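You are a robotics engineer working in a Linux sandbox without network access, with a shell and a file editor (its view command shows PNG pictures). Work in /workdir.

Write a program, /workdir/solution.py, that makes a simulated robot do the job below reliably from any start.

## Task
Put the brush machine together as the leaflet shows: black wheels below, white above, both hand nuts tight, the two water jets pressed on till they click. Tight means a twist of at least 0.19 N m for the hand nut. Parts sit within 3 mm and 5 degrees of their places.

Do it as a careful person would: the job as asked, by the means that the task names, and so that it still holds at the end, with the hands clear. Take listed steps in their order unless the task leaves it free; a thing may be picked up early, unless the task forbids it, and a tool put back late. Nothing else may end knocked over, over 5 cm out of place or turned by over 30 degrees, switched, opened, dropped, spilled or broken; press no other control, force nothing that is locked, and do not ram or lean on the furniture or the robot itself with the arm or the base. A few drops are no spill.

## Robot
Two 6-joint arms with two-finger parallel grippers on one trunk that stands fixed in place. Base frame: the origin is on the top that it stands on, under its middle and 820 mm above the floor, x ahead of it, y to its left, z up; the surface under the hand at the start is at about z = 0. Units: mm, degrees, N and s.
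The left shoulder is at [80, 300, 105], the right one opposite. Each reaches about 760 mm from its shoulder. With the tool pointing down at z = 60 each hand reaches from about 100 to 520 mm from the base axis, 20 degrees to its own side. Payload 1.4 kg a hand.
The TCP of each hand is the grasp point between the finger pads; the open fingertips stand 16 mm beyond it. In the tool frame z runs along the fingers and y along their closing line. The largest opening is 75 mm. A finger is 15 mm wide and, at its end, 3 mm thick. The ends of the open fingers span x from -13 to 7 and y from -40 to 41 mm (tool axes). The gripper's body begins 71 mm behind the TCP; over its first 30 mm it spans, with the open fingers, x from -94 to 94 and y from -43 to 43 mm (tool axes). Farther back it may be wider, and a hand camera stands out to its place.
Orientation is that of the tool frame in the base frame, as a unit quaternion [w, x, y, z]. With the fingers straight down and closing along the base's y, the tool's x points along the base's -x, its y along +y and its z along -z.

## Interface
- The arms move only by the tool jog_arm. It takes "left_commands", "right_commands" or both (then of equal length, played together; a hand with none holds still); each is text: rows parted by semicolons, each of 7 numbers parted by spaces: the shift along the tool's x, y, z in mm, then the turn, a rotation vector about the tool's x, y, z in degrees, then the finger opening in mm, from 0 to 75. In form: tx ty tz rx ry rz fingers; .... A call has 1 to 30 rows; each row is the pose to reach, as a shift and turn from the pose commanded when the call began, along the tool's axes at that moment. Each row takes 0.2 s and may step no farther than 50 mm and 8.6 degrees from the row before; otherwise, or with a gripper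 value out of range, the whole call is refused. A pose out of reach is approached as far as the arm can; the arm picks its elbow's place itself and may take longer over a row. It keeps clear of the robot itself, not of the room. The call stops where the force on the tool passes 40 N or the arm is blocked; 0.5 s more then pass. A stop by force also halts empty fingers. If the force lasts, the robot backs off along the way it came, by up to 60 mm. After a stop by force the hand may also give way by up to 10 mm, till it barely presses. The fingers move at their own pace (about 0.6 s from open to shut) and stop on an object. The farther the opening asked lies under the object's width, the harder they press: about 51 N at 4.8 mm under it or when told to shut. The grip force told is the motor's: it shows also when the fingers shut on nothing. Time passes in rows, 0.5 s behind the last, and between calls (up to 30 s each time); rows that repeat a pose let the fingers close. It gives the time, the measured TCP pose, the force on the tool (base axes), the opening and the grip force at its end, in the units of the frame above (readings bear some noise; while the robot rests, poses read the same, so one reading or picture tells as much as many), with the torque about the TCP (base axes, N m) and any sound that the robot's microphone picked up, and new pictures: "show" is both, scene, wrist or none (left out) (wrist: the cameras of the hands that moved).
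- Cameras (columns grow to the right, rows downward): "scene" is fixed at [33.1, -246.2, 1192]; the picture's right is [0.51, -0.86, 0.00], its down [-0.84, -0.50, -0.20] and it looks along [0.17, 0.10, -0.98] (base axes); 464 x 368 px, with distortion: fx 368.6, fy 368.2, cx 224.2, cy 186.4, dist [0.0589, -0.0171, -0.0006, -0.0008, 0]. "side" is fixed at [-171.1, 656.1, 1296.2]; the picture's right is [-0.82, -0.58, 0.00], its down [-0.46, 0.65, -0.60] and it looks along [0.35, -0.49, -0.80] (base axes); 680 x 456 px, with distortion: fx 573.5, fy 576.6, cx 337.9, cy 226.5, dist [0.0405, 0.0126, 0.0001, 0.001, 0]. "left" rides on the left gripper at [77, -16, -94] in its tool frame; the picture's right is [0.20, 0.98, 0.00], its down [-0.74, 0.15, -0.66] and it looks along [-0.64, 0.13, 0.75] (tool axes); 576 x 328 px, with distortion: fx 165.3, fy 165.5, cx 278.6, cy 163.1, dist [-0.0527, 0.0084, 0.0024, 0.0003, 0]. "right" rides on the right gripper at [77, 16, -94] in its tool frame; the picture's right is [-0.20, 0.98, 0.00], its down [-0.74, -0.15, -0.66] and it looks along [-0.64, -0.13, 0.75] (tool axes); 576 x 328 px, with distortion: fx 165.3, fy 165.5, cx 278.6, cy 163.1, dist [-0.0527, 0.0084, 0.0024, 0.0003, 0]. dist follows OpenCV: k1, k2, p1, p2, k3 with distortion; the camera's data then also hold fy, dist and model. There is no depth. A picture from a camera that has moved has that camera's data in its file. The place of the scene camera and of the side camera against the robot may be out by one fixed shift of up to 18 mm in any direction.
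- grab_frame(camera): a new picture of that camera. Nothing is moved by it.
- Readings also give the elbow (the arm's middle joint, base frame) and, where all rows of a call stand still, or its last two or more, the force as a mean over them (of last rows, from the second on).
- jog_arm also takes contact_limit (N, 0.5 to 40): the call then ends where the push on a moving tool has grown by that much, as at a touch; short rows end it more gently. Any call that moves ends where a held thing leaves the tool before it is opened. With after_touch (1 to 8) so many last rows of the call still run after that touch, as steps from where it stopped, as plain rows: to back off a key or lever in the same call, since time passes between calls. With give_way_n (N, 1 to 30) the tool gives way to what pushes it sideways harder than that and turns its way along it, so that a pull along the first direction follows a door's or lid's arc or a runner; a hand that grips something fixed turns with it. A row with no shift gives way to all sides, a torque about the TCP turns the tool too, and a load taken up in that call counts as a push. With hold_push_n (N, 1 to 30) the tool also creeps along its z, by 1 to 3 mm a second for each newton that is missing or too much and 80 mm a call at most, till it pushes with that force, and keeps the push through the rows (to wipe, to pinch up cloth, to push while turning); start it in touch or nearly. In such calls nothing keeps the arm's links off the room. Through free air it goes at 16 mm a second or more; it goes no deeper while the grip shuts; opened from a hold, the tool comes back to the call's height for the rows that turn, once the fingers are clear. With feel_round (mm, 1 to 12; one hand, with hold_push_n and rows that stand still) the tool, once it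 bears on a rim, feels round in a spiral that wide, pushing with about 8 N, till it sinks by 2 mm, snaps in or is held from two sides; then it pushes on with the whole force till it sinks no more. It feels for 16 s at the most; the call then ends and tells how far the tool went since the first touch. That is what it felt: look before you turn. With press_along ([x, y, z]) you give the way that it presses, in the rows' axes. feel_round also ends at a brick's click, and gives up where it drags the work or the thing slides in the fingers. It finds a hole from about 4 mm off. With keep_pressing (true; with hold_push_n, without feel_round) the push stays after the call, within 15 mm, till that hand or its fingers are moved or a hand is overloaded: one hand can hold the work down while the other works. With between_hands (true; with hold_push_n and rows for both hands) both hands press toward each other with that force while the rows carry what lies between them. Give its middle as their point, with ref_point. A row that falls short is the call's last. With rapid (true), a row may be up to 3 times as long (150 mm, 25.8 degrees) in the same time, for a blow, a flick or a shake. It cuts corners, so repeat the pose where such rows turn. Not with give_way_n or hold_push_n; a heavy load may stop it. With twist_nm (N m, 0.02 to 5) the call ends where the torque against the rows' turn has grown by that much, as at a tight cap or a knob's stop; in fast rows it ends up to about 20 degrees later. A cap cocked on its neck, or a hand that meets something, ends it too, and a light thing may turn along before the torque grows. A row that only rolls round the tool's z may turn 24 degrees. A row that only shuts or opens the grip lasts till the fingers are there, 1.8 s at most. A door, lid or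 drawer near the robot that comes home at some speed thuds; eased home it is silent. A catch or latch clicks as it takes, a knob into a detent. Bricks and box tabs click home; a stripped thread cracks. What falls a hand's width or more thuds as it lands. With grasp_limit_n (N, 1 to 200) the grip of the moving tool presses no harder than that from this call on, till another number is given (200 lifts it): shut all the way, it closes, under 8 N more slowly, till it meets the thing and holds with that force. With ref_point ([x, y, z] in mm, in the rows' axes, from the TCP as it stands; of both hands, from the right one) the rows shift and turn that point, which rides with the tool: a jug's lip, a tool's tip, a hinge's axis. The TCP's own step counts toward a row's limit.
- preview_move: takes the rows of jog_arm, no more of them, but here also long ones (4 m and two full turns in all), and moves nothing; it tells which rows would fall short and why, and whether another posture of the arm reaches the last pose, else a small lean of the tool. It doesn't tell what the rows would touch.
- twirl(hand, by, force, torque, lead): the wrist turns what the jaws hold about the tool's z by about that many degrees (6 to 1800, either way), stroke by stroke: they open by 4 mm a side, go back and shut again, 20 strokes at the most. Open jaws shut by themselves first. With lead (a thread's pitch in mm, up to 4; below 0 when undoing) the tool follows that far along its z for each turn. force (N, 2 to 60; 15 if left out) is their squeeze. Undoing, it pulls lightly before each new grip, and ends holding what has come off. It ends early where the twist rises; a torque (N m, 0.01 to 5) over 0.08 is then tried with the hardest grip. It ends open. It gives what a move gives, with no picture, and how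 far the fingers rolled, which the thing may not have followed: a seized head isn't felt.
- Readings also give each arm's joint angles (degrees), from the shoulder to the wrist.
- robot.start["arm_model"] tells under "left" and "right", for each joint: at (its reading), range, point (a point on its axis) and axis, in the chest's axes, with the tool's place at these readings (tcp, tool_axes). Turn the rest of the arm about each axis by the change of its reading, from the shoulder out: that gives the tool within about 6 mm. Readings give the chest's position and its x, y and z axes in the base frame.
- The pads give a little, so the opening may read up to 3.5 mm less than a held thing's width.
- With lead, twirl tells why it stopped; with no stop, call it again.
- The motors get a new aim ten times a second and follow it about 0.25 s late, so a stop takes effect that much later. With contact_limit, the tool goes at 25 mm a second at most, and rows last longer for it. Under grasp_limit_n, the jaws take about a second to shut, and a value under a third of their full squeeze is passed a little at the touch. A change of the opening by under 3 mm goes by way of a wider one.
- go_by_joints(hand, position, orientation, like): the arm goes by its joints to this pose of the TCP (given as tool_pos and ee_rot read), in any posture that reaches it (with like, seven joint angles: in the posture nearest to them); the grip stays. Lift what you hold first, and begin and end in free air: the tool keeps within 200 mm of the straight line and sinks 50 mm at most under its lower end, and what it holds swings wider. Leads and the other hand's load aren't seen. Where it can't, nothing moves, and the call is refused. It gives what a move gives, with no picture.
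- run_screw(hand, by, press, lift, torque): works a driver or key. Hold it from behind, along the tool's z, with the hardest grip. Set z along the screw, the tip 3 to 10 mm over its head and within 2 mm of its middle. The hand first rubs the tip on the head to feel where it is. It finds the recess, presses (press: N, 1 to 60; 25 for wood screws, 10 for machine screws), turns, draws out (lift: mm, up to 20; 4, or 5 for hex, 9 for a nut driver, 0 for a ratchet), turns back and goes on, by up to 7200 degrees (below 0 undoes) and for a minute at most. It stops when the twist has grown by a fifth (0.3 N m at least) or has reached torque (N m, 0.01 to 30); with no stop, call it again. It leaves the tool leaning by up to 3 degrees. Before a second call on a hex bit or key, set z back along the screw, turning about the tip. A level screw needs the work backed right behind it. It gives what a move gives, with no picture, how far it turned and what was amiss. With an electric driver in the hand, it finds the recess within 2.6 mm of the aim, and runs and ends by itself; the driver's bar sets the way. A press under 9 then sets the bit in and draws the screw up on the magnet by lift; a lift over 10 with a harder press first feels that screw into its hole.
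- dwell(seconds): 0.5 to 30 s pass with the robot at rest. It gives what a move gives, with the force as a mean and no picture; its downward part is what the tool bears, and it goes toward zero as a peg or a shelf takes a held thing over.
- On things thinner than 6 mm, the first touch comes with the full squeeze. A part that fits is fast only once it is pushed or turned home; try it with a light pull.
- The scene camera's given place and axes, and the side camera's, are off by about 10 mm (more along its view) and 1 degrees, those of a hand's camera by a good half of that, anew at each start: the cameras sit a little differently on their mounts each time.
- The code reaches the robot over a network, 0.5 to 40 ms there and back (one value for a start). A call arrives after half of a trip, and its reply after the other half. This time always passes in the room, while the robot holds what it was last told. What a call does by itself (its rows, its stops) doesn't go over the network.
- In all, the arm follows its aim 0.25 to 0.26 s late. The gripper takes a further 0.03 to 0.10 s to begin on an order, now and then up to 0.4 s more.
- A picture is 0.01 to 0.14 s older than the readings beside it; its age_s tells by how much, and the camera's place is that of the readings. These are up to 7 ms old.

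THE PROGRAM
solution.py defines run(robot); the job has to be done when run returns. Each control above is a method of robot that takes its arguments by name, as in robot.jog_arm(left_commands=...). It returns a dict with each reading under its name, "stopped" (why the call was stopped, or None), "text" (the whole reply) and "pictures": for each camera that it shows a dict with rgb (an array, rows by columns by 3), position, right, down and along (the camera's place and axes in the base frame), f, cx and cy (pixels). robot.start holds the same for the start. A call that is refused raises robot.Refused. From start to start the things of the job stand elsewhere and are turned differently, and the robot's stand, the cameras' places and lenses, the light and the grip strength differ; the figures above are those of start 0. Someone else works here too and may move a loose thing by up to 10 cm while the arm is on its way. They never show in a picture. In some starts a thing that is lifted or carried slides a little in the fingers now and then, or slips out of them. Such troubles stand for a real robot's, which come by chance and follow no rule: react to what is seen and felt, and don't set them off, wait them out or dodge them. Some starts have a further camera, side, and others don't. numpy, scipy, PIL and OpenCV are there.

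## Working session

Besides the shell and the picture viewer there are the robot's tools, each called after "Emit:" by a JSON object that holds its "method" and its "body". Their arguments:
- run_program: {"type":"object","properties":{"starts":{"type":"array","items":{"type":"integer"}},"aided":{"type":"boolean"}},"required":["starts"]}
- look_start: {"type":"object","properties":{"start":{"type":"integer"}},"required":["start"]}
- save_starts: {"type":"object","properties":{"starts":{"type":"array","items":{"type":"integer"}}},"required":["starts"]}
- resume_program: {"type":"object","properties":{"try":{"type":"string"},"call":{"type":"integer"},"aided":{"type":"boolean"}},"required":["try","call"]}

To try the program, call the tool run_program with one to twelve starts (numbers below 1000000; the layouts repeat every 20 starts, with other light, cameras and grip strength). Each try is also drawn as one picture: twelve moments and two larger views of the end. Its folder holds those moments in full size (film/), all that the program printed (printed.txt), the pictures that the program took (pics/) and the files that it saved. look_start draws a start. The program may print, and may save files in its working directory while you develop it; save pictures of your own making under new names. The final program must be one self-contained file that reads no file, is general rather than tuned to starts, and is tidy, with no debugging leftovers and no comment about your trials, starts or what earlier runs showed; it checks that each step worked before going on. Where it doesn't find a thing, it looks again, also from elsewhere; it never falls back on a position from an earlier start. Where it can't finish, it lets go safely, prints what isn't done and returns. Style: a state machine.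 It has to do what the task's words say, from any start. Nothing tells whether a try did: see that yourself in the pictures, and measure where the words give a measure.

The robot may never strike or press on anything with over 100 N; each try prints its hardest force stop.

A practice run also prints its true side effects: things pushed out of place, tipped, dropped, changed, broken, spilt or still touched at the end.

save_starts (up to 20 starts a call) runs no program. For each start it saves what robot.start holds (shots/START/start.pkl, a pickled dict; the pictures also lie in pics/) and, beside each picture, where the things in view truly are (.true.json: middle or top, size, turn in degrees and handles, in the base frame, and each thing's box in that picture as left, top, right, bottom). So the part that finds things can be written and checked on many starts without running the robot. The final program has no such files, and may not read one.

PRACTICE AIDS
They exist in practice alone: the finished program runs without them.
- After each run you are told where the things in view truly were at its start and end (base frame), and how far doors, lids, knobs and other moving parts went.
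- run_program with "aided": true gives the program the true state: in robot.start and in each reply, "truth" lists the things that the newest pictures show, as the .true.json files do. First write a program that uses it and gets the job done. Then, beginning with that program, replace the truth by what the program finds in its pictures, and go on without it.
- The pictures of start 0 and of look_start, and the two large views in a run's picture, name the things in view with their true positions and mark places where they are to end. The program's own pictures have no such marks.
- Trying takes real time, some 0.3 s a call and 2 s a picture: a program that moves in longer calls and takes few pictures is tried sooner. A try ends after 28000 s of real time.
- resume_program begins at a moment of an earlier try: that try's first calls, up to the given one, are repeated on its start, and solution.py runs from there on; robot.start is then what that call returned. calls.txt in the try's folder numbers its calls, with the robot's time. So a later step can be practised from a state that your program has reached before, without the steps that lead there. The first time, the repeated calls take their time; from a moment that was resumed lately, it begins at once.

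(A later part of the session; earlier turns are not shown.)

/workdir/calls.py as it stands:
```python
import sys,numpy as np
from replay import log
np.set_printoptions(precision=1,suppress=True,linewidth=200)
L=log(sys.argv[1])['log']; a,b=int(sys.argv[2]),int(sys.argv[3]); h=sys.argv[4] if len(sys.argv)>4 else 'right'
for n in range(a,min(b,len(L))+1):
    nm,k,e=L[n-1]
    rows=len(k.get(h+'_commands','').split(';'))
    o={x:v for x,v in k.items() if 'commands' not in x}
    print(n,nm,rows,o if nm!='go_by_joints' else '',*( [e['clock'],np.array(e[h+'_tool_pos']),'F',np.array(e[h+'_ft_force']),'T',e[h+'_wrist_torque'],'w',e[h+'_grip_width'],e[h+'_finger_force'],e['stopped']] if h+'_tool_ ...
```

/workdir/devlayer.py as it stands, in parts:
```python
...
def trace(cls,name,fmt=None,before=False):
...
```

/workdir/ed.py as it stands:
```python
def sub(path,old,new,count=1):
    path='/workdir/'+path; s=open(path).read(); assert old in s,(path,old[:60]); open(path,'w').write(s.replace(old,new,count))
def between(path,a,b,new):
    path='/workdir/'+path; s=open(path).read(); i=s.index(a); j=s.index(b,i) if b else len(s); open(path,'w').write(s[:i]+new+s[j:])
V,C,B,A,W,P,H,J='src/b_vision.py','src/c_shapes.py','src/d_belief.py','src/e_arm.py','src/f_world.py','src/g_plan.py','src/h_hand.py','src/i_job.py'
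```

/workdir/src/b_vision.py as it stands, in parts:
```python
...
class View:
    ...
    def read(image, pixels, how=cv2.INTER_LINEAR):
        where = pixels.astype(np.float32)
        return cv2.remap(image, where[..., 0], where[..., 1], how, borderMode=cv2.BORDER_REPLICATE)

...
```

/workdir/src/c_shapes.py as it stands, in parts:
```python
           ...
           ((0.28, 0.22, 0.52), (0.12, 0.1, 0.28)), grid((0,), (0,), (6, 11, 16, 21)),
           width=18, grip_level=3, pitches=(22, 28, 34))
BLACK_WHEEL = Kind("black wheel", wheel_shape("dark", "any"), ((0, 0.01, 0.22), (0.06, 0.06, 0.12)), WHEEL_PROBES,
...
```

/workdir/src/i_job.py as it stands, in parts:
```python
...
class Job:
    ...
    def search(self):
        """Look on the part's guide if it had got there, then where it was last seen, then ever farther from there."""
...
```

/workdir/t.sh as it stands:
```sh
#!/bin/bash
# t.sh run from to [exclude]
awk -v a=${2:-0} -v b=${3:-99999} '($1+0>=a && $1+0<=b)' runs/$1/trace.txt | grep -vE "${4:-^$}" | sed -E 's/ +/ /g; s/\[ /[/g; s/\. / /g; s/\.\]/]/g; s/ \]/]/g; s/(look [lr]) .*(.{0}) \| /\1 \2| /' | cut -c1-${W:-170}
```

```bash
cd /workdir && python3 - <<'E'
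from ed import *
sub(C,"width=18, grip_level=3, pitches=(22, 28, 34))","width=18, grip_level=6.5, pitches=(22, 28, 34))")
E
W=200 ./t.sh 011_start43 186 225 '!! None' | cut -c1-165; echo; W=200 ./t.sh 011_start44 322 375 '!! None' | cut -c1-165
```

```text
187 386 > verify
188 386 look r | macbas[-3.1 -2.2 -0.2] y-0.1
188 386 > choose
188 386 plan watjet right direct True at [234.5 243.5 11.9] head 75 pitch 34 q [71 49 60 39 87 3]
188 386 > pick
190 398 settle [0.4 -2 1.9 -0.1 0.1 -0.1] droop [-0.1 -0.9 0.7 1.1 -0.1 -1.1]
191 398 look r | watjet[-3.3 -1.6 -0.1]
195 402 look r | 
198 414 settle [0 -0.5 -1 -0 0 -0.1] droop [0.4 -2.3 0.3 1.9 0.5 -0.5]
199 415 fingers 0 F[-1.7 -1.8 0.5] w16.4
200 415 look r | watjet[-3.8 -2.1 -0]
201 417 > bring
203 423 look r | watjet[-3.2 -2.6 0.7] macbas[-3.1 -2.1 -0.2] y-0.1
205 432 settle [-1.6 0.4 -1.6 -0.1 0.6 0] droop [1.5 -0.2 1.4 -0.5 -0.1 1.3]
206 432 look r | watjet[-3.9 -2.2 0.2] macbas[-3.1 -2.1 -0.1] y-0.1
208 440 settle [0.4 1.1 -0.2 0.1 -0 0] droop [1.2 0.9 1.3 -2.6 -0.9 1.7]
209 440 look r | watjet[-4 -2 -0.1] macbas[-3.1 -2.1 -0.1] y-0.1
209 440 > lower
210 442 lower to 5.4 h 9.9 off [0.3 0.6 9.9 0.2 -0.4 0.1] F[2.3 1.8 4.9] w16.4 T[278 -198 115] y-146.0 t0
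211 443 lower to 5.4 {'push': 2} h 3.6 off [-1 -0.3 3.6 -0.5 0.4 0.2] F[0.5 0.2 2.5] w16.4 T[277 -199 109] y-146.0 t1
212 443 retrace MOVED watjet
212 443 look r | watjet[-2.9 -1.9 -11.3] t0.7/1 macbas[-3 -2.1 -0.1] y-0.1
212 443 TROUBLE lower: the water jet has missed its guide
212 443 > recover
214 445 lower to 4.3 (0,) h 3.3 off [-0.8 -0.7 3.3 -0.1 0.2 -0] F[0 0.2 -3.1] w16.4 T[277 -199 120] y-146.0 t0
215 447 lower to 15.3 (0,) h 15.1 off [-0.7 -0.8 15.1 -0 -0 0] F[-2.7 -2 -4.1] w16.4 T[277 -199 131] y-146.0 t0
216 449 lower to 27.1 (0,) h 25.5 off [-1.3 -0.9 25.5 -0.2 0.4 0] F[-2.3 -0.5 -4.1] w16.4 T[276 -199 142] y-146.0 t0
216 449 > bring
218 450 retrace MOVED watjet
218 450 look r | watjet[-3.5 -2.3 0.9] macbas[-3 -2.1 -0] y-0.1
219 455 settle [0.2 -0.2 0.1 -0.1 -0 0] droop [1.1 1 0.9 -2.3 -0.7 1.4]
220 455 look r | watjet[-3.2 -2 0] t0.1/1 macbas[-3 -2.1 -0] y-0.1
220 455 > lower
221 457 lower to 5.5 h 5.8 off [0.4 -0 5.8 -0 -0.1 0.1] F[2.5 0.5 3.1] w16.4 T[278 -199 111] y-146.0 t1
222 457 look r | watjet[-2.9 -1.9 0.4] t0.4/1 macbas[-3 -2.1 0] y-0.1
222 457 > press
223 458 lower to 4.9 (7,) h 1.1 off [0.2 -1.9 1.1 -0.4 0.9 -0.3] F[-0.8 1.9 0.9] w16.4 T[278 -199 106] y-146.0 t2
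224 459 lower to 0.1 (11,) h -0.3 off [0.8 -1.8 -0.3 -0.3 -0 -0.1] F[2 0.1 10.8] w16.4 T[278 -198 105] y-146.0 t1
225 460 lower to 0.2 h -0.2 off [0.2 -0.1 -0.2 0.3 0.1 -0.1] F[0.3 -1.8 -5.4] w16.4 T[278 -198 105] y-146.0 t1
225 460 > release

322 688 lower to 69.3 h 69.8 off [0.5 -0.3 69.7 -0 -0.1 0] F[4.5 -5.5 2.8] w25.1 T[354 -90 215] y-115.0 t10
323 690 lower to 57.8 h 58.3 off [1.6 0.5 58.3 -0.2 -0.2 0.1] F[3.2 -6.1 2.8] w25.1 T[354 -91 203] y-115.0 t10
324 692 lower to 46.3 h 46.8 off [0.2 -0.8 46.8 -0 -0.1 -0.1] F[4.4 -4.7 3.2] w25.1 T[354 -91 192] y-115.0 t10
325 693 lower to 34.8 h 42.8 off [0.8 -0.9 42.8 -0.9 -0.6 0.1] F[2.7 -4 4.1] w25.1 T[354 -91 188] y-115.0 t11
326 695 lower to 34.8 {'push': 2} h 42.0 off [-0.3 -1.5 42 -0.9 -0.7 -0.2] F[2.5 -2.8 6.8] w25.1 T[354 -91 188] y-115.0 t11
327 696 lower to 42.0 h 42.6 off [0.9 -0.8 42.6 -0.6 -0.5 -0] F[-2.1 1.9 -3.7] w25.1 T[354 -91 188] y-115.0 t10
328 696 look l | sparin[-1.3 -3.8 -2.2] t0.8/10 macbas[-2.6 -1.5 -0.1] y-0.4
330 703 lower to 40.9 h 41.6 off [-0.4 -1.8 41.6 -0.5 -0.1 0.1] F[1 0.9 -1.1] w25.1 T[354 -91 187] y-115.0 t10
330 703 stir to 41.9 (2, 4) h 41.6 off [-0.4 -1.8 41.6 -0.5 -0.1 0.1] F[1 0.9 -1.1] w25.1 T[354 -91 187] y-115.0 t10
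331 704 lower to 29.6 h 41.3 off [0.2 -1.6 41.3 -1.3 -0.9 -0] F[0.3 -2 6.2] w25.0 T[354 -91 187] y-115.0 t11
332 706 lower to 29.6 {'push': 2} h 40.3 off [0.2 -1.3 40.3 -1.1 -1 -0.2] F[1.1 -0.7 5.4] w25.0 T[354 -91 186] y-115.0 t11
333 707 lower to 40.3 h 41.3 off [0.7 -0.9 41.3 -0.6 -0.4 -0.1] F[-4 3.5 -6] w25.0 T[354 -91 187] y-115.0 t10
334 707 look l | sparin[-1.2 -4 -2.2] t0.8/10 macbas[-2.6 -2.5 -0.1] y-0.4
336 714 lower to 39.5 h 40.2 off [0.6 -1.1 40.2 -0.4 0.1 0.1] F[3.2 -5.1 2.1] w25.0 T[354 -91 185] y-115.0 t9
336 714 stir to 40.9 (3.5, 5.5) h 40.2 off [0.6 -1.1 40.2 -0.4 0.1 0.1] F[3.2 -5.1 2.1] w25.0 T[354 -91 185] y-115.0 t9
337 716 lower to 28.2 h 40.5 off [0.7 -1.6 40.5 -1.3 -0.7 0] F[2.4 -3.4 4.8] w25.0 T[354 -91 185] y-115.0 t11
338 718 lower to 28.2 {'push': 2} h 39.5 off [0.1 -1.8 39.5 -1.4 -0.7 -0.1] F[0.2 -0.5 9.3] w25.0 T[354 -91 185] y-115.0 t11
339 719 lower to 39.5 h 40.6 off [-0.5 -2.1 40.6 -0.7 -0.3 -0.1] F[-1.5 2.1 -5.9] w25.0 T[354 -91 185] y-115.0 t10
340 719 look l | sparin[-1.3 -4.2 -1.2] t0.7/10 macbas[-2.6 -2.5 -0.1] y-0.4
342 726 lower to 39.4 h 40.3 off [1.2 -1 40.3 -0.6 0 0.1] F[-1.4 2.5 -4] w25.0 T[354 -91 185] y-115.0 t9
342 726 stir to 39.9 (2, 4) h 40.3 off [1.2 -1 40.3 -0.6 0 0.1] F[-1.4 2.5 -4] w25.0 T[354 -91 185] y-115.0 t9
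343 728 lower to 28.3 h 40.4 off [1.2 -1.3 40.3 -1.3 -0.6 -0] F[1.4 -2.2 6.1] w25.0 T[354 -91 185] y-116.0 t10
344 729 lower to 28.3 {'push': 2} h 39.4 off [1.5 -1 39.4 -1.2 -0.7 0] F[0.1 -0.6 6.8] w25.0 T[354 -91 185] y-116.0 t10
345 730 lower to 39.4 h 40.1 off [0.7 -1.3 40.1 -0.8 -0.3 -0.1] F[-3.4 3 -5.6] w25.0 T[354 -91 185] y-116.0 t10
346 730 look l | sparin[-1 -4.3 -1.3] t0.8/10 macbas[-2.6 -2.5 -0.1] y-0.4
348 737 lower to 37.0 h 38.5 off [1.1 -1.2 38.5 -0.4 -0.2 0] F[3.4 -3.9 -1.6] w25.0 T[354 -91 183] y-116.0 t9
348 737 stir to 39.8 (5, 7) h 38.5 off [1.1 -1.2 38.5 -0.4 -0.2 0] F[3.4 -3.9 -1.6] w25.0 T[354 -91 183] y-116.0 t9
349 739 lower to 26.5 h 38.4 off [1.2 -1.5 38.4 -1.4 -1 -0.1] F[1.5 -3.1 5.4] w24.8 T[354 -91 183] y-116.0 t10
350 741 lower to 26.5 {'push': 2} h 37.0 off [-0.6 -2.4 37 -1.2 -1 -0.2] F[2.1 -2.4 5.4] w24.8 T[354 -91 183] y-116.0 t10
351 742 lower to 37.0 h 38.1 off [1.4 -1.1 38.1 -0.8 -0.4 -0.1] F[-3.4 1.7 -6.6] w24.8 T[354 -91 183] y-116.0 t9
352 742 look l | sparin[-0.7 -4.5 -1.6] t1.0/9 macbas[-2.6 -2.5 -0.1] y-0.4
354 749 lower to 33.3 h 33.7 off [1.7 -1.5 33.7 -0.2 0.1 0.2] F[2.2 -4.9 2.8] w24.8 T[354 -91 179] y-116.0 t8
354 749 stir to 37.5 (3.5, 5.5) h 33.7 off [1.7 -1.5 33.7 -0.2 0.1 0.2] F[2.2 -4.9 2.8] w24.8 T[354 -91 179] y-116.0 t8
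355 751 lower to 21.7 h 33.5 off [1.2 -1.9 33.5 -1.3 -0.8 -0.1] F[2.8 -4.5 5.1] w24.8 T[354 -91 179] y-116.0 t9
356 752 lower to 21.7 {'push': 2} h 32.5 off [0.8 -1.6 32.5 -1.2 -0.9 -0.1] F[0.6 -2.1 8.4] w24.8 T[354 -91 178] y-116.0 t9
357 753 lower to 32.5 h 33.3 off [0.3 -2.4 33.3 -0.7 -0.4 -0.2] F[-1.9 3.6 -5.7] w24.8 T[354 -91 178] y-116.0 t8
358 753 look l | sparin[-0.7 -4.9 -1] t0.9/8 macbas[-2.6 -2.5 -0.1] y-0.4
358 753 TROUBLE lower: the spacer ring does not go down
358 753 > recover
360 756 lower to 45.6 (0,) h 43.4 off [1.7 -1.2 43.4 0.1 -0 0] F[-1.4 2.7 -3.7] w24.8 T[354 -91 188] y-116.0 t7
361 758 lower to 55.4 (0,) h 54.3 off [0.4 -0.9 54.3 0 -0 -0.1] F[0.9 0.4 -5.3] w24.8 T[353 -90 199] y-116.0 t7
362 760 lower to 66.3 (0,) h 66.3 off [1.2 -0.5 66.3 -0.3 -0.1 -0] F[-2.6 2.4 -4.6] w24.8 T[353 -90 211] y-116.0 t8
363 761 lower to 78.3 (0,) h 80.5 off [-0.2 -0.2 80.5 -0.5 -0.3 -0.1] F[-3 4.4 -5.1] w24.8 T[353 -89 225] y-116.0 t8
364 763 lower to 92.0 (0,) h 97.9 off [-1.2 1 97.9 -1 -0.6 -0.2] F[-4.3 4.8 -5.9] w24.8 T[352 -88 243] y-116.0 t8
364 763 > bring
366 764 look l | sparin[-0.1 -4.2 -2.1] t0.6/9 macbas[-2.7 -2.5 -0.1] y-0.4
367 769 settle [0.3 0.3 -0.5 0.1 0 -0.1] droop [-0.4 5.2 0.7 -0.8 -1.1 -1.3]
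368 769 look l | sparin[-0.2 -4.7 -1.2] t0.1/8 macbas[-2.7 -2.5 -0.1] y-0.4
368 769 > lower
369 771 lower to 69.3 h 70.2 off [0.5 -0.1 70.2 0 0 -0] F[3 -4.5 3.2] w24.8 T[353 -89 215] y-116.0 t8
370 772 lower to 58.2 h 60.5 off [1.6 -0.9 60.5 -0.4 -0.2 0.1] F[3.5 -5.3 2.6] w24.8 T[354 -90 205] y-116.0 t8
371 774 lower to 48.5 h 49.3 off [1 -1.3 49.3 -0.3 -0.2 0] F[3.9 -4.6 3.3] w24.8 T[353 -90 194] y-116.0 t8
372 776 lower to 37.3 h 42.2 off [2 -1.4 42.2 -0.6 -0.3 0.1] F[3.2 -5.2 3.4] w24.8 T[354 -91 187] y-116.0 t8
373 777 lower to 37.3 {'push': 2} h 41.7 off [0.2 -2.4 41.7 -0.3 -0.6 0.1] F[3.9 -2.8 3.2] w24.8 T[354 -91 187] y-116.0 t9
374 778 lower to 41.7 h 47.6 off [1.6 -2.1 47.6 -0.5 -0.6 0.2] F[-2.9 2.6 -4] w24.8 T[354 -91 193] y-116.0 t9
375 778 look l | sparin[-0.2 -4.9 -2] t0.9/9 macbas[-2.7 -2.5 -0.1] y-0.4
```

```bash
cd /workdir && W=200 ./t.sh 011_start44 302 321 '!! None' | cut -c1-165; echo ...; W=200 ./t.sh 011_start44 376 402 '!! None|look' | cut -c1-125;  python3 calls.py 011_start44 308 320 left spacer | cut -c1-260 | sed -E 's/T \[[^]]*\]//'; python3 replay.py 011_start44 306,310,313,316,319,328 "raw=1,scale=3,crop=(190,120,400,290),cols=3"
```

```text
304 642 look l | macbas[-2.6 -1.5 -0] y-0.4
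307 654 settle [-0.3 -1.6 -1.2 0 0 -0.2] droop [2.3 0.1 3.3 -0.8 2 1.7]
308 655 fingers 0 F[0.5 -0.9 0.9] w25.7
309 655 look l | sparin[1 0.2 0.1] macbas[-2.6 -1.6 -0] y-0.4
310 657 > bring
313 665 look l | sparin[-1.1 -3.1 0] macbas[-2.6 -1.5 -0] y-0.4
315 673 settle [0.1 0.9 0.3 -0 0 -0] droop [0.3 -1 2.7 0.3 0.1 0.2]
316 673 retrace MOVED sparin
316 673 look l | sparin[-1.7 -2.7 -2.2] t9.6/0 macbas[-2.6 -1.5 -0.1] y-0.4
318 682 settle [1 -0.5 0.6 -0.1 -0.1 0] droop [-0.2 4.4 1.3 -1 -0.1 -0.6]
319 682 look l | sparin[-1.3 -2.9 -2.4] t0.8/9 macbas[-2.6 -1.5 -0.1] y-0.4
320 686 settle [0.1 -0.5 -0.6 0.1 0.1 -0] droop [0 5.2 0.5 -0.7 -0.2 -0.6]
321 686 look l | sparin[-1.1 -3.2 -2.2] t0.1/10 macbas[-2.6 -1.5 -0.1] y-0.4
321 686 > lower
...
377 785 lower to 41.5 h 41.2 off [1.7 -1.8 41.1 -0.1 0.1 0.1] F[3 -4.9 2] w24.8 T[354 -91 186] y-116.0 t8
377 785 stir to 47.1 (2, 4) h 41.2 off [1.7 -1.8 41.1 -0.1 0.1 0.1] F[3 -4.9 2] w24.8 T[354 -91 186] y-116.0 t8
378 787 lower to 29.2 h 40.6 off [1.7 -2.2 40.6 -1.5 -0.9 -0] F[2.3 -3.8 4.1] w24.9 T[354 -91 186] y-117.0 t9
379 788 lower to 29.2 {'push': 2} h 39.5 off [0.7 -2.8 39.5 -1.3 -0.9 -0.2] F[3 -2.1 6.4] w24.9 T[354 -91 185] y-117.0 t9
380 790 lower to 39.5 h 40.7 off [2.2 -1.8 40.7 -0.8 -0.5 0.1] F[-2.6 2.4 -6.1] w24.9 T[354 -91 185] y-117.0 t8
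383 797 lower to 35.0 h 36.3 off [0.4 -3.1 36.3 -0.3 -0.1 0.1] F[4.7 -6.4 1.5] w24.9 T[354 -91 181] y-116.0 t8
383 797 stir to 40.0 (3.5, 5.5) h 36.3 off [0.4 -3.1 36.3 -0.3 -0.1 0.1] F[4.7 -6.4 1.5] w24.9 T[354 -91 181] y-116.0 t8
384 798 lower to 24.3 h 35.6 off [1.5 -2.9 35.6 -1.3 -0.9 0] F[3.4 -5.2 4.4] w24.9 T[354 -91 181] y-117.0 t9
385 800 lower to 24.3 {'push': 2} h 34.7 off [0.5 -3 34.7 -1.2 -0.9 -0.1] F[1.8 -1.5 5.7] w24.9 T[354 -91 180] y-117.0 t9
386 801 lower to 34.7 h 35.3 off [1.4 -2.6 35.3 -0.9 -0.8 -0] F[-2.6 2.5 -5.5] w24.9 T[354 -91 180] y-117.0 t9
387 801 retrace MOVED sparin
389 808 lower to 29.3 h 30.1 off [2.1 -2.5 30.1 -0.4 -0.3 -0] F[6.1 -6.9 2.7] w24.9 T[354 -91 175] y-117.0 t6
389 808 stir to 35.6 (2, 4) h 30.1 off [2.1 -2.5 30.1 -0.4 -0.3 -0] F[6.1 -6.9 2.7] w24.9 T[354 -91 175] y-117.0 t6
390 810 lower to 18.1 h 29.9 off [3 -2.1 29.9 -1.5 -1.1 0.1] F[2.7 -5 4.3] w24.9 T[354 -91 174] y-117.0 t8
391 812 lower to 18.1 {'push': 2} h 27.8 off [1.1 -3 27.8 -1.4 -0.9 -0.1] F[1.9 -1.3 4.4] w24.9 T[354 -91 173] y-117.0 t8
392 813 lower to 27.8 h 30.3 off [2.3 -2.5 30.3 -0.7 -0.4 0] F[-3.9 3.6 -5.9] w24.9 T[354 -91 175] y-117.0 t7
395 820 lower to 10.4 h 12.1 off [1.6 -2.8 12.1 -0.4 -0.1 0] F[3.9 -6.5 2.8] w24.9 T[354 -91 156] y-117.0 t6
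395 820 stir to 29.7 (5, 7) h 12.1 off [1.6 -2.8 12.1 -0.4 -0.1 0] F[3.9 -6.5 2.8] w24.9 T[354 -91 156] y-117.0 t6
396 822 lower to 0.1 h 10.7 off [1.4 -3.5 10.7 -1.3 -0.8 -0] F[2.7 -3.5 4] w24.9 T[354 -91 155] y-117.0 t7
397 823 lower to 0.1 {'push': 2} h 9.7 off [1.4 -2.9 9.7 -1.2 -0.7 -0] F[1.7 -2.1 3.4] w24.9 T[354 -91 155] y-117.0 t7
398 824 lower to 9.7 h 12.5 off [2.6 -2.3 12.5 -0.8 -0.4 0.1] F[-2.9 4 -3.9] w24.9 T[354 -91 157] y-117.0 t7
401 832 lower to 0.9 h 2.4 off [1.2 -3.1 2.4 -0.2 -0.1 0.1] F[4.9 -4.6 1.6] w24.9 T[354 -91 147] y-117.0 t6
401 832 stir to 11.9 (3.5, 5.5) h 2.4 off [1.2 -3.1 2.4 -0.2 -0.1 0.1] F[4.9 -4.6 1.6] w24.9 T[354 -91 147] y-117.0 t6
308 jog_arm 2 {} 655.4 [244.4 405.   31. ] F [ 0.5 -0.9  0.9]  w 25.7 54.0 None ('spacer r', [246.0, 401.0, 19.0], -91.0, 0) ('spacer r', [246.0, 331.0, 19.0], -90.0, 0)
309 grab_frame 1 {'camera': 'left'} ('spacer r', [246.0, 401.0, 19.0], -91.0, 0) ('spacer r', [246.0, 331.0, 19.0], -90.0, 0)
310 jog_arm 6 {} 657.4 [245.9 404.4  64.5] F [-0.2  1.1 -3.4]  w 25.7 53.5 None ('spacer r', [247.0, 402.0, 53.0], -91.0, 0) ('spacer r', [246.0, 331.0, 19.0], -90.0, 0)
311 jog_arm 30 {} 664.0 [350.6 -84.5 251.4] F [-4.6  7.2 -4.9]  w 25.5 53.8 None ('spacer r', [350.0, -89.0, 238.0], -114.0, 0) ('spacer r', [246.0, 331.0, 19.0], -90.0, 0)
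312 jog_arm 1 {} 664.7 [351.  -84.3 251.5] F [-4.4  6.6 -5.9]  w 25.5 53.8 None ('spacer r', [351.0, -89.0, 238.0], -114.0, 0) ('spacer r', [246.0, 331.0, 19.0], -90.0, 0)
313 grab_frame 1 {'camera': 'left'} ('spacer r', [351.0, -89.0, 238.0], -114.0, 0) ('spacer r', [246.0, 331.0, 19.0], -90.0, 0)
314 jog_arm 18 {} 669.1 [355.2 -83.9 240.7] F [-1.5  2.5 -2.8]  w 25.4 54.2 None ('spacer r', [355.0, -88.0, 227.0], -114.0, 0) ('spacer r', [246.0, 331.0, 19.0], -90.0, 0)
315 jog_arm 17 {} 673.0 [353.8 -84.8 239.6] F [-0.4 -0.2 -0.9]  w 25.4 53.9 None ('spacer r', [354.0, -90.0, 226.0], -114.0, 0) ('spacer r', [246.0, 331.0, 19.0], -90.0, 0)
316 grab_frame 1 {'camera': 'left'} ('spacer r', [354.0, -90.0, 226.0], -114.0, 0) ('spacer r', [246.0, 331.0, 19.0], -90.0, 0)
317 jog_arm 19 {} 677.6 [354.5 -85.8 235.7] F [-1.  -1.3 -0.2]  w 25.4 54.4 None ('spacer r', [354.0, -92.0, 223.0], -114.0, 9) ('spacer r', [246.0, 331.0, 19.0], -90.0, 0)
318 jog_arm 17 {} 681.6 [353.7 -85.1 240.6] F [ 0.3 -0.8 -1.8]  w 25.4 53.9 None ('spacer r', [354.0, -92.0, 228.0], -114.0, 9) ('spacer r', [246.0, 331.0, 19.0], -90.0, 0)
319 grab_frame 1 {'camera': 'left'} ('spacer r', [354.0, -92.0, 228.0], -114.0, 9) ('spacer r', [246.0, 331.0, 19.0], -90.0, 0)
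320 jog_arm 18 {} 686.0 [353.5 -84.1 239.5] F [ 0.7 -1.6 -0.3]  w 25.1 53.6 None ('spacer r', [354.0, -91.0, 227.0], -115.0, 10) ('spacer r', [246.0, 331.0, 19.0], -90.0, 0)Traceback (most recent call last):
  File "/workdir/replay.py", line 60, in <module>
    if opt.pop('raw',0): raw(sys.argv[1],ns,**opt)
                         ~~~^^^^^^^^^^^^^^^^^^^^^^
  File "/workdir/replay.py", line 55, in raw
    p=list(L[n-1][2]['pictures'].values())[0]; im=cv2.imdecode(np.frombuffer(p['rgb'],np.uint8),1)
      ~~~~~~~~~~~~~~~~~~~~~~~~~~~~~~~~~~~~^^^
IndexError: list index out of range
```

```bash
cd /workdir && cat > rt.py <<'E'
import glob,re,sys
for f in sorted(glob.glob('runs/01[01]*/trace.txt')):
    L=[re.sub(r' +',' ',l).replace('[ ','[') for l in open(f).read().split('\n')]
    for i,l in enumerate(L):
        if 'retrace MOVED' in l:
            k=l.split()[-1]
            def err(x):
                m=re.search(r'\| .*?(%s\[.*?\]( y\S+)?( t\S+)?)'%k,x); s=re.findall(r'%s:(\S+)'%k,x); return (m.group(1)[6:] if m else '-')+' s'+','.join(s)
            prev=[x for x in L[max(0,i-12):i] if ' look ' in x][-1:]; nxt=[x for x in L[i:i+14] if ' look ' in x][:2]
            st=[x.split()[-1] for x in L[:i] if ' > ' in x][-1]
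            print(f[5:-10],l.split()[0],st,k,' => '.join(err(x) for x in prev+nxt))
E
python3 rt.py | cut -c1-190; cat slides.py | head -30
```

```text
010_start21 87 bring splpan [1.1 0.5 -2.1] y0.5 s0.65 => [2.2 1.8 -0.1] y0.4 t2.9/2 s0.59 => [2.7 1.7 -0.6] y0.3 t0.3/1 s0.64
010_start21 105 lower splpan [2.8 1.3 -0.1] y0.0 t1.8/1 s0.79 => - s0.76
010_start21 900 bring splgua - s => - s1.00 => - s1.00
010_start22 242 set_down blawhe [15.6 3.8 -0.3] s0.83 => [20.5 1.4 -1.8] t4.0/0 s0.57 => [15.3 -0.9 1.3] s0.51,0.13
010_start22 263 bring blawhe [16.5 -1.7 1. ] s0.26 => [22.1 2.3 0.3] t0.3/1 s0.82,0.69 => [21.2 2.4 0.4] t0.5/1 s0.73,0.71
010_start23 567 bring hannut [6.5 -0.7 0.2] y0.1 s0.01,0.90 => [2.8 2.2 -0.6] y0.1 t0.2/1 s0.89 => [2.7 2.1 -0. ] y0.1 t0.2/1 s0.88
010_start24 362 bring sparin [0.5 -1.7 0.3] s0.95,0.93 => [-2.4 -5.3 -0.3] t3.9/1 s0.91 => [-2.3 -5.6 -1. ] t2.3/5 s0.94
010_start24 541 lower cladis [-2.5 -4.8 -0.7] t0.1/1 s0.54 => [-1.8 -3.4 1. ] t5.7/1 s0.71 => - s0.81
010_start24 582 bring hannut [-6.2 -4.4 0. ] y-0.0 s0.88,0.99 => [-3.9 -4.9 -0.4] y-0.8 t7.0/4 s0.96 => [-3.5 -5.4 -1. ] y-0.9 t0.1/3 s0.97
010_start25 329 bring sparin [1.3 6.4 0.1] s0.95,0.82 => [9.6 5.2 -0.4] t3.8/2 s0.79 => [9.8 5.8 -0.3] t0.5/5 s0.91
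010_start28 329 bring sparin [1.3 -7.9 0.1] s0.85 => [1.7 -7.2 -1.6] t7.8/0 s0.94 => [1.3 -7.9 -1.3] t1.0/9 s0.91
010_start29 282 bring sparin [5.2 0.3 0.9] s0.94,0.99 => [-2.9 -2.7 0.3] t1.8/1 s0.94 => [-3.1 -2.6 0.2] t0.7/1 s0.96
010_start29 510 bring hannut [-10.5 -2.3 -0.4] y-0.5 s0.94,1.00 => [-2.2 -1.9 0.2] y-1.5 t1.0/2 s0.98 => [-2.8 -2.9 -0.1] y-1.5 t0.1/1 s0.98
010_start30 331 bring sparin [3.2 -2.8 -0.2] t0.0/1 s0.84 => [3.9 -3.4 -0. ] t0.6/1 s0.80 => [4.2 -3.6 0.2] t0.3/1 s0.91
010_start30 380 bring sparin [2.9 -3.2 0.6] s1.00,0.87 => [2.9 -3.4 -0.4] t2.9/0 s1.00,0.93 => [3. -3.6 0.1] t0.4/3 s1.00,0.91
010_start34 85 pick splpan - s0.64 => [2.9 -5.1 -1.8] y0.5 s0.54 => - s
010_start34 427 bring sparin [3.8 -1.8 0.3] s0.87 => [2.1 -3.7 -0.7] t9.2/0 s0.87,1.00 => [2.6 -3.9 -1.2] t0.4/10 s0.90,1.00
010_start34 448 lower sparin [3. -4. -1.1] t0.4/10 s0.82,1.00 => [3.5 -4.2 -1. ] t0.6/9 s0.79,1.00 => [3.8 -3.9 -1. ] t0.7/9 s0.74,0.99
010_start34 539 pick cladis - s0.78,0.77 => [0.5 -4.9 -0.6] t1.4/0 s0.71,0.74 => [2.6 -4.2 -0.7] t0.8/2 s0.73
010_start41 301 pick blawhe - s1.00,0.42 => [1.5 0.4 0.8] s1.00,0.56 => [4.7 1.5 0.8] s0.76,0.77
010_start41 483 bring cladis [6.7 0.9 -0.7] s0.86,0.87 => [5.6 2. -0.2] s0.87 => [6. 2.4 -0.5] t0.1/1 s0.77
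011_start40 509 pick whiwhe - s0.56 => [-5.1 -1.8 0.7] t1.5/0 s0.63 => [-4. -2.2 1.5] t0.1/1 s0.92,0.71
011_start43 212 lower watjet [-4. -2. -0.1] s0.65,0.91 => [-2.9 -1.9 -11.3] t0.7/1 s0.76,0.94 => [-3.5 -2.3 0.9] s0.78,0.92
011_start43 218 bring watjet [-2.9 -1.9 -11.3] t0.7/1 s0.76,0.94 => [-3.5 -2.3 0.9] s0.78,0.92 => [-3.2 -2. 0. ] t0.1/1 s0.72,0.92
011_start44 316 bring sparin [-1.1 -3.1 0. ] s0.75 => [-1.7 -2.7 -2.2] t9.6/0 s0.90 => [-1.3 -2.9 -2.4] t0.8/9 s0.91
011_start44 387 lower sparin [-0. -5.2 -1.1] t1.0/8 s0.75 => [0.2 -5.6 -0.5] t2.8/9 s0.98 => [0.4 -5.5 -1.4] t0.8/7 s0.98
011_start44 497 bring whiwhe [-3.4 -2.3 -0. ] s0.62 => [-3.5 -2.2 -0. ] s0.81,0.72 => [-3. -2.4 0.4] s0.82,0.70
011_start44 883 bring splgua - s => - s0.98 => - s0.97
011_start44 919 lower splgua - s => - s0.95 => - s
011_start48 140 lower splpan [-2.1 -2.3 -1.4] y-0.2 s0.76 => [-2. -2.3 -1.3] y-0.2 s0.76
011_start50 322 lower blawhe [-2. -0.5 0.1] t1.2/0 s0.74,0.80 => - s0.68,0.74
011_start50 337 pick sparin - s0.97,0.67 => [-0.2 4.1 0.6] t1.9/0 s0.97,0.93 => [-1.4 -2. 0.5] t0.4/1 s0.81
011_start61 270 set_down blawhe [-1.6 2.4 -0.3] s0.79 => [-2.1 -3.5 -1.5] t4.4/0 s0.59 => [-5.7 -2.8 0. ] s0.72,0.69
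011_start61 327 bring sparin [-3.1 -2.7 1. ] t1.1/1 s0.58 => [-2.7 -2.6 0.6] s0.85 => [-2.5 -3.2 0.3] s0.85
011_start61 413 bring whiwhe [-3.5 -2.3 0.1] s0.69 => [-4.4 -2.8 0.8] t1.0/0 s0.82 => [-4.4 -3. 0.1] t0.4/1 s0.80
import sys,numpy as np,glob
from replay import log
from scipy.spatial.transform import Rotation as R
np.set_printoptions(precision=1,suppress=True,linewidth=200)
# for each grip: the held part's true centre in (read) tool axes over time
for run in sys.argv[1:]:
    L=log(run)['log']; held={}; last={}
    for n,(nm,k,e) in enumerate(L,1):
        for h in ('left','right'):
            if h+'_tool_pos' in e: last[h]=e
            if h not in last: continue
            r=last[h]; w,x,y,z=r[h+'_ee_rot']; Rm=R.from_quat([x,y,z,w]).as_matrix(); p=np.array(r[h+'_tool_pos'])
            if r[h+'_finger_force']<20:
                if h in held:
                    name,rows=held.pop(h)
                    if len(rows)>1: print(run[2:],h[0],name[:12],' | '.join('%d %s t%s'%(a,np.round(b).astype(int),c) for a,b,c in rows[:4]))
                continue
            if nm=='grab_frame' and e.get('truth'):
                t=min(e['truth'],key=lambda t:np.linalg.norm(np.array(t['centre'])-p)-(70 if 'guard' in t['name'] and r[h+'_grip_width']<10 else 0)) if h not in held else min([t for t in e['truth'] if t['name']==held[h][0]] or [None],key=lambda t:t and np.linalg.norm(np.array(t['centre'])-p))
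                if t: held.setdefault(h,(t['name'],[]))[1].append((n,Rm.T@(np.array(t['centre'])-p),t['tilt']))
```

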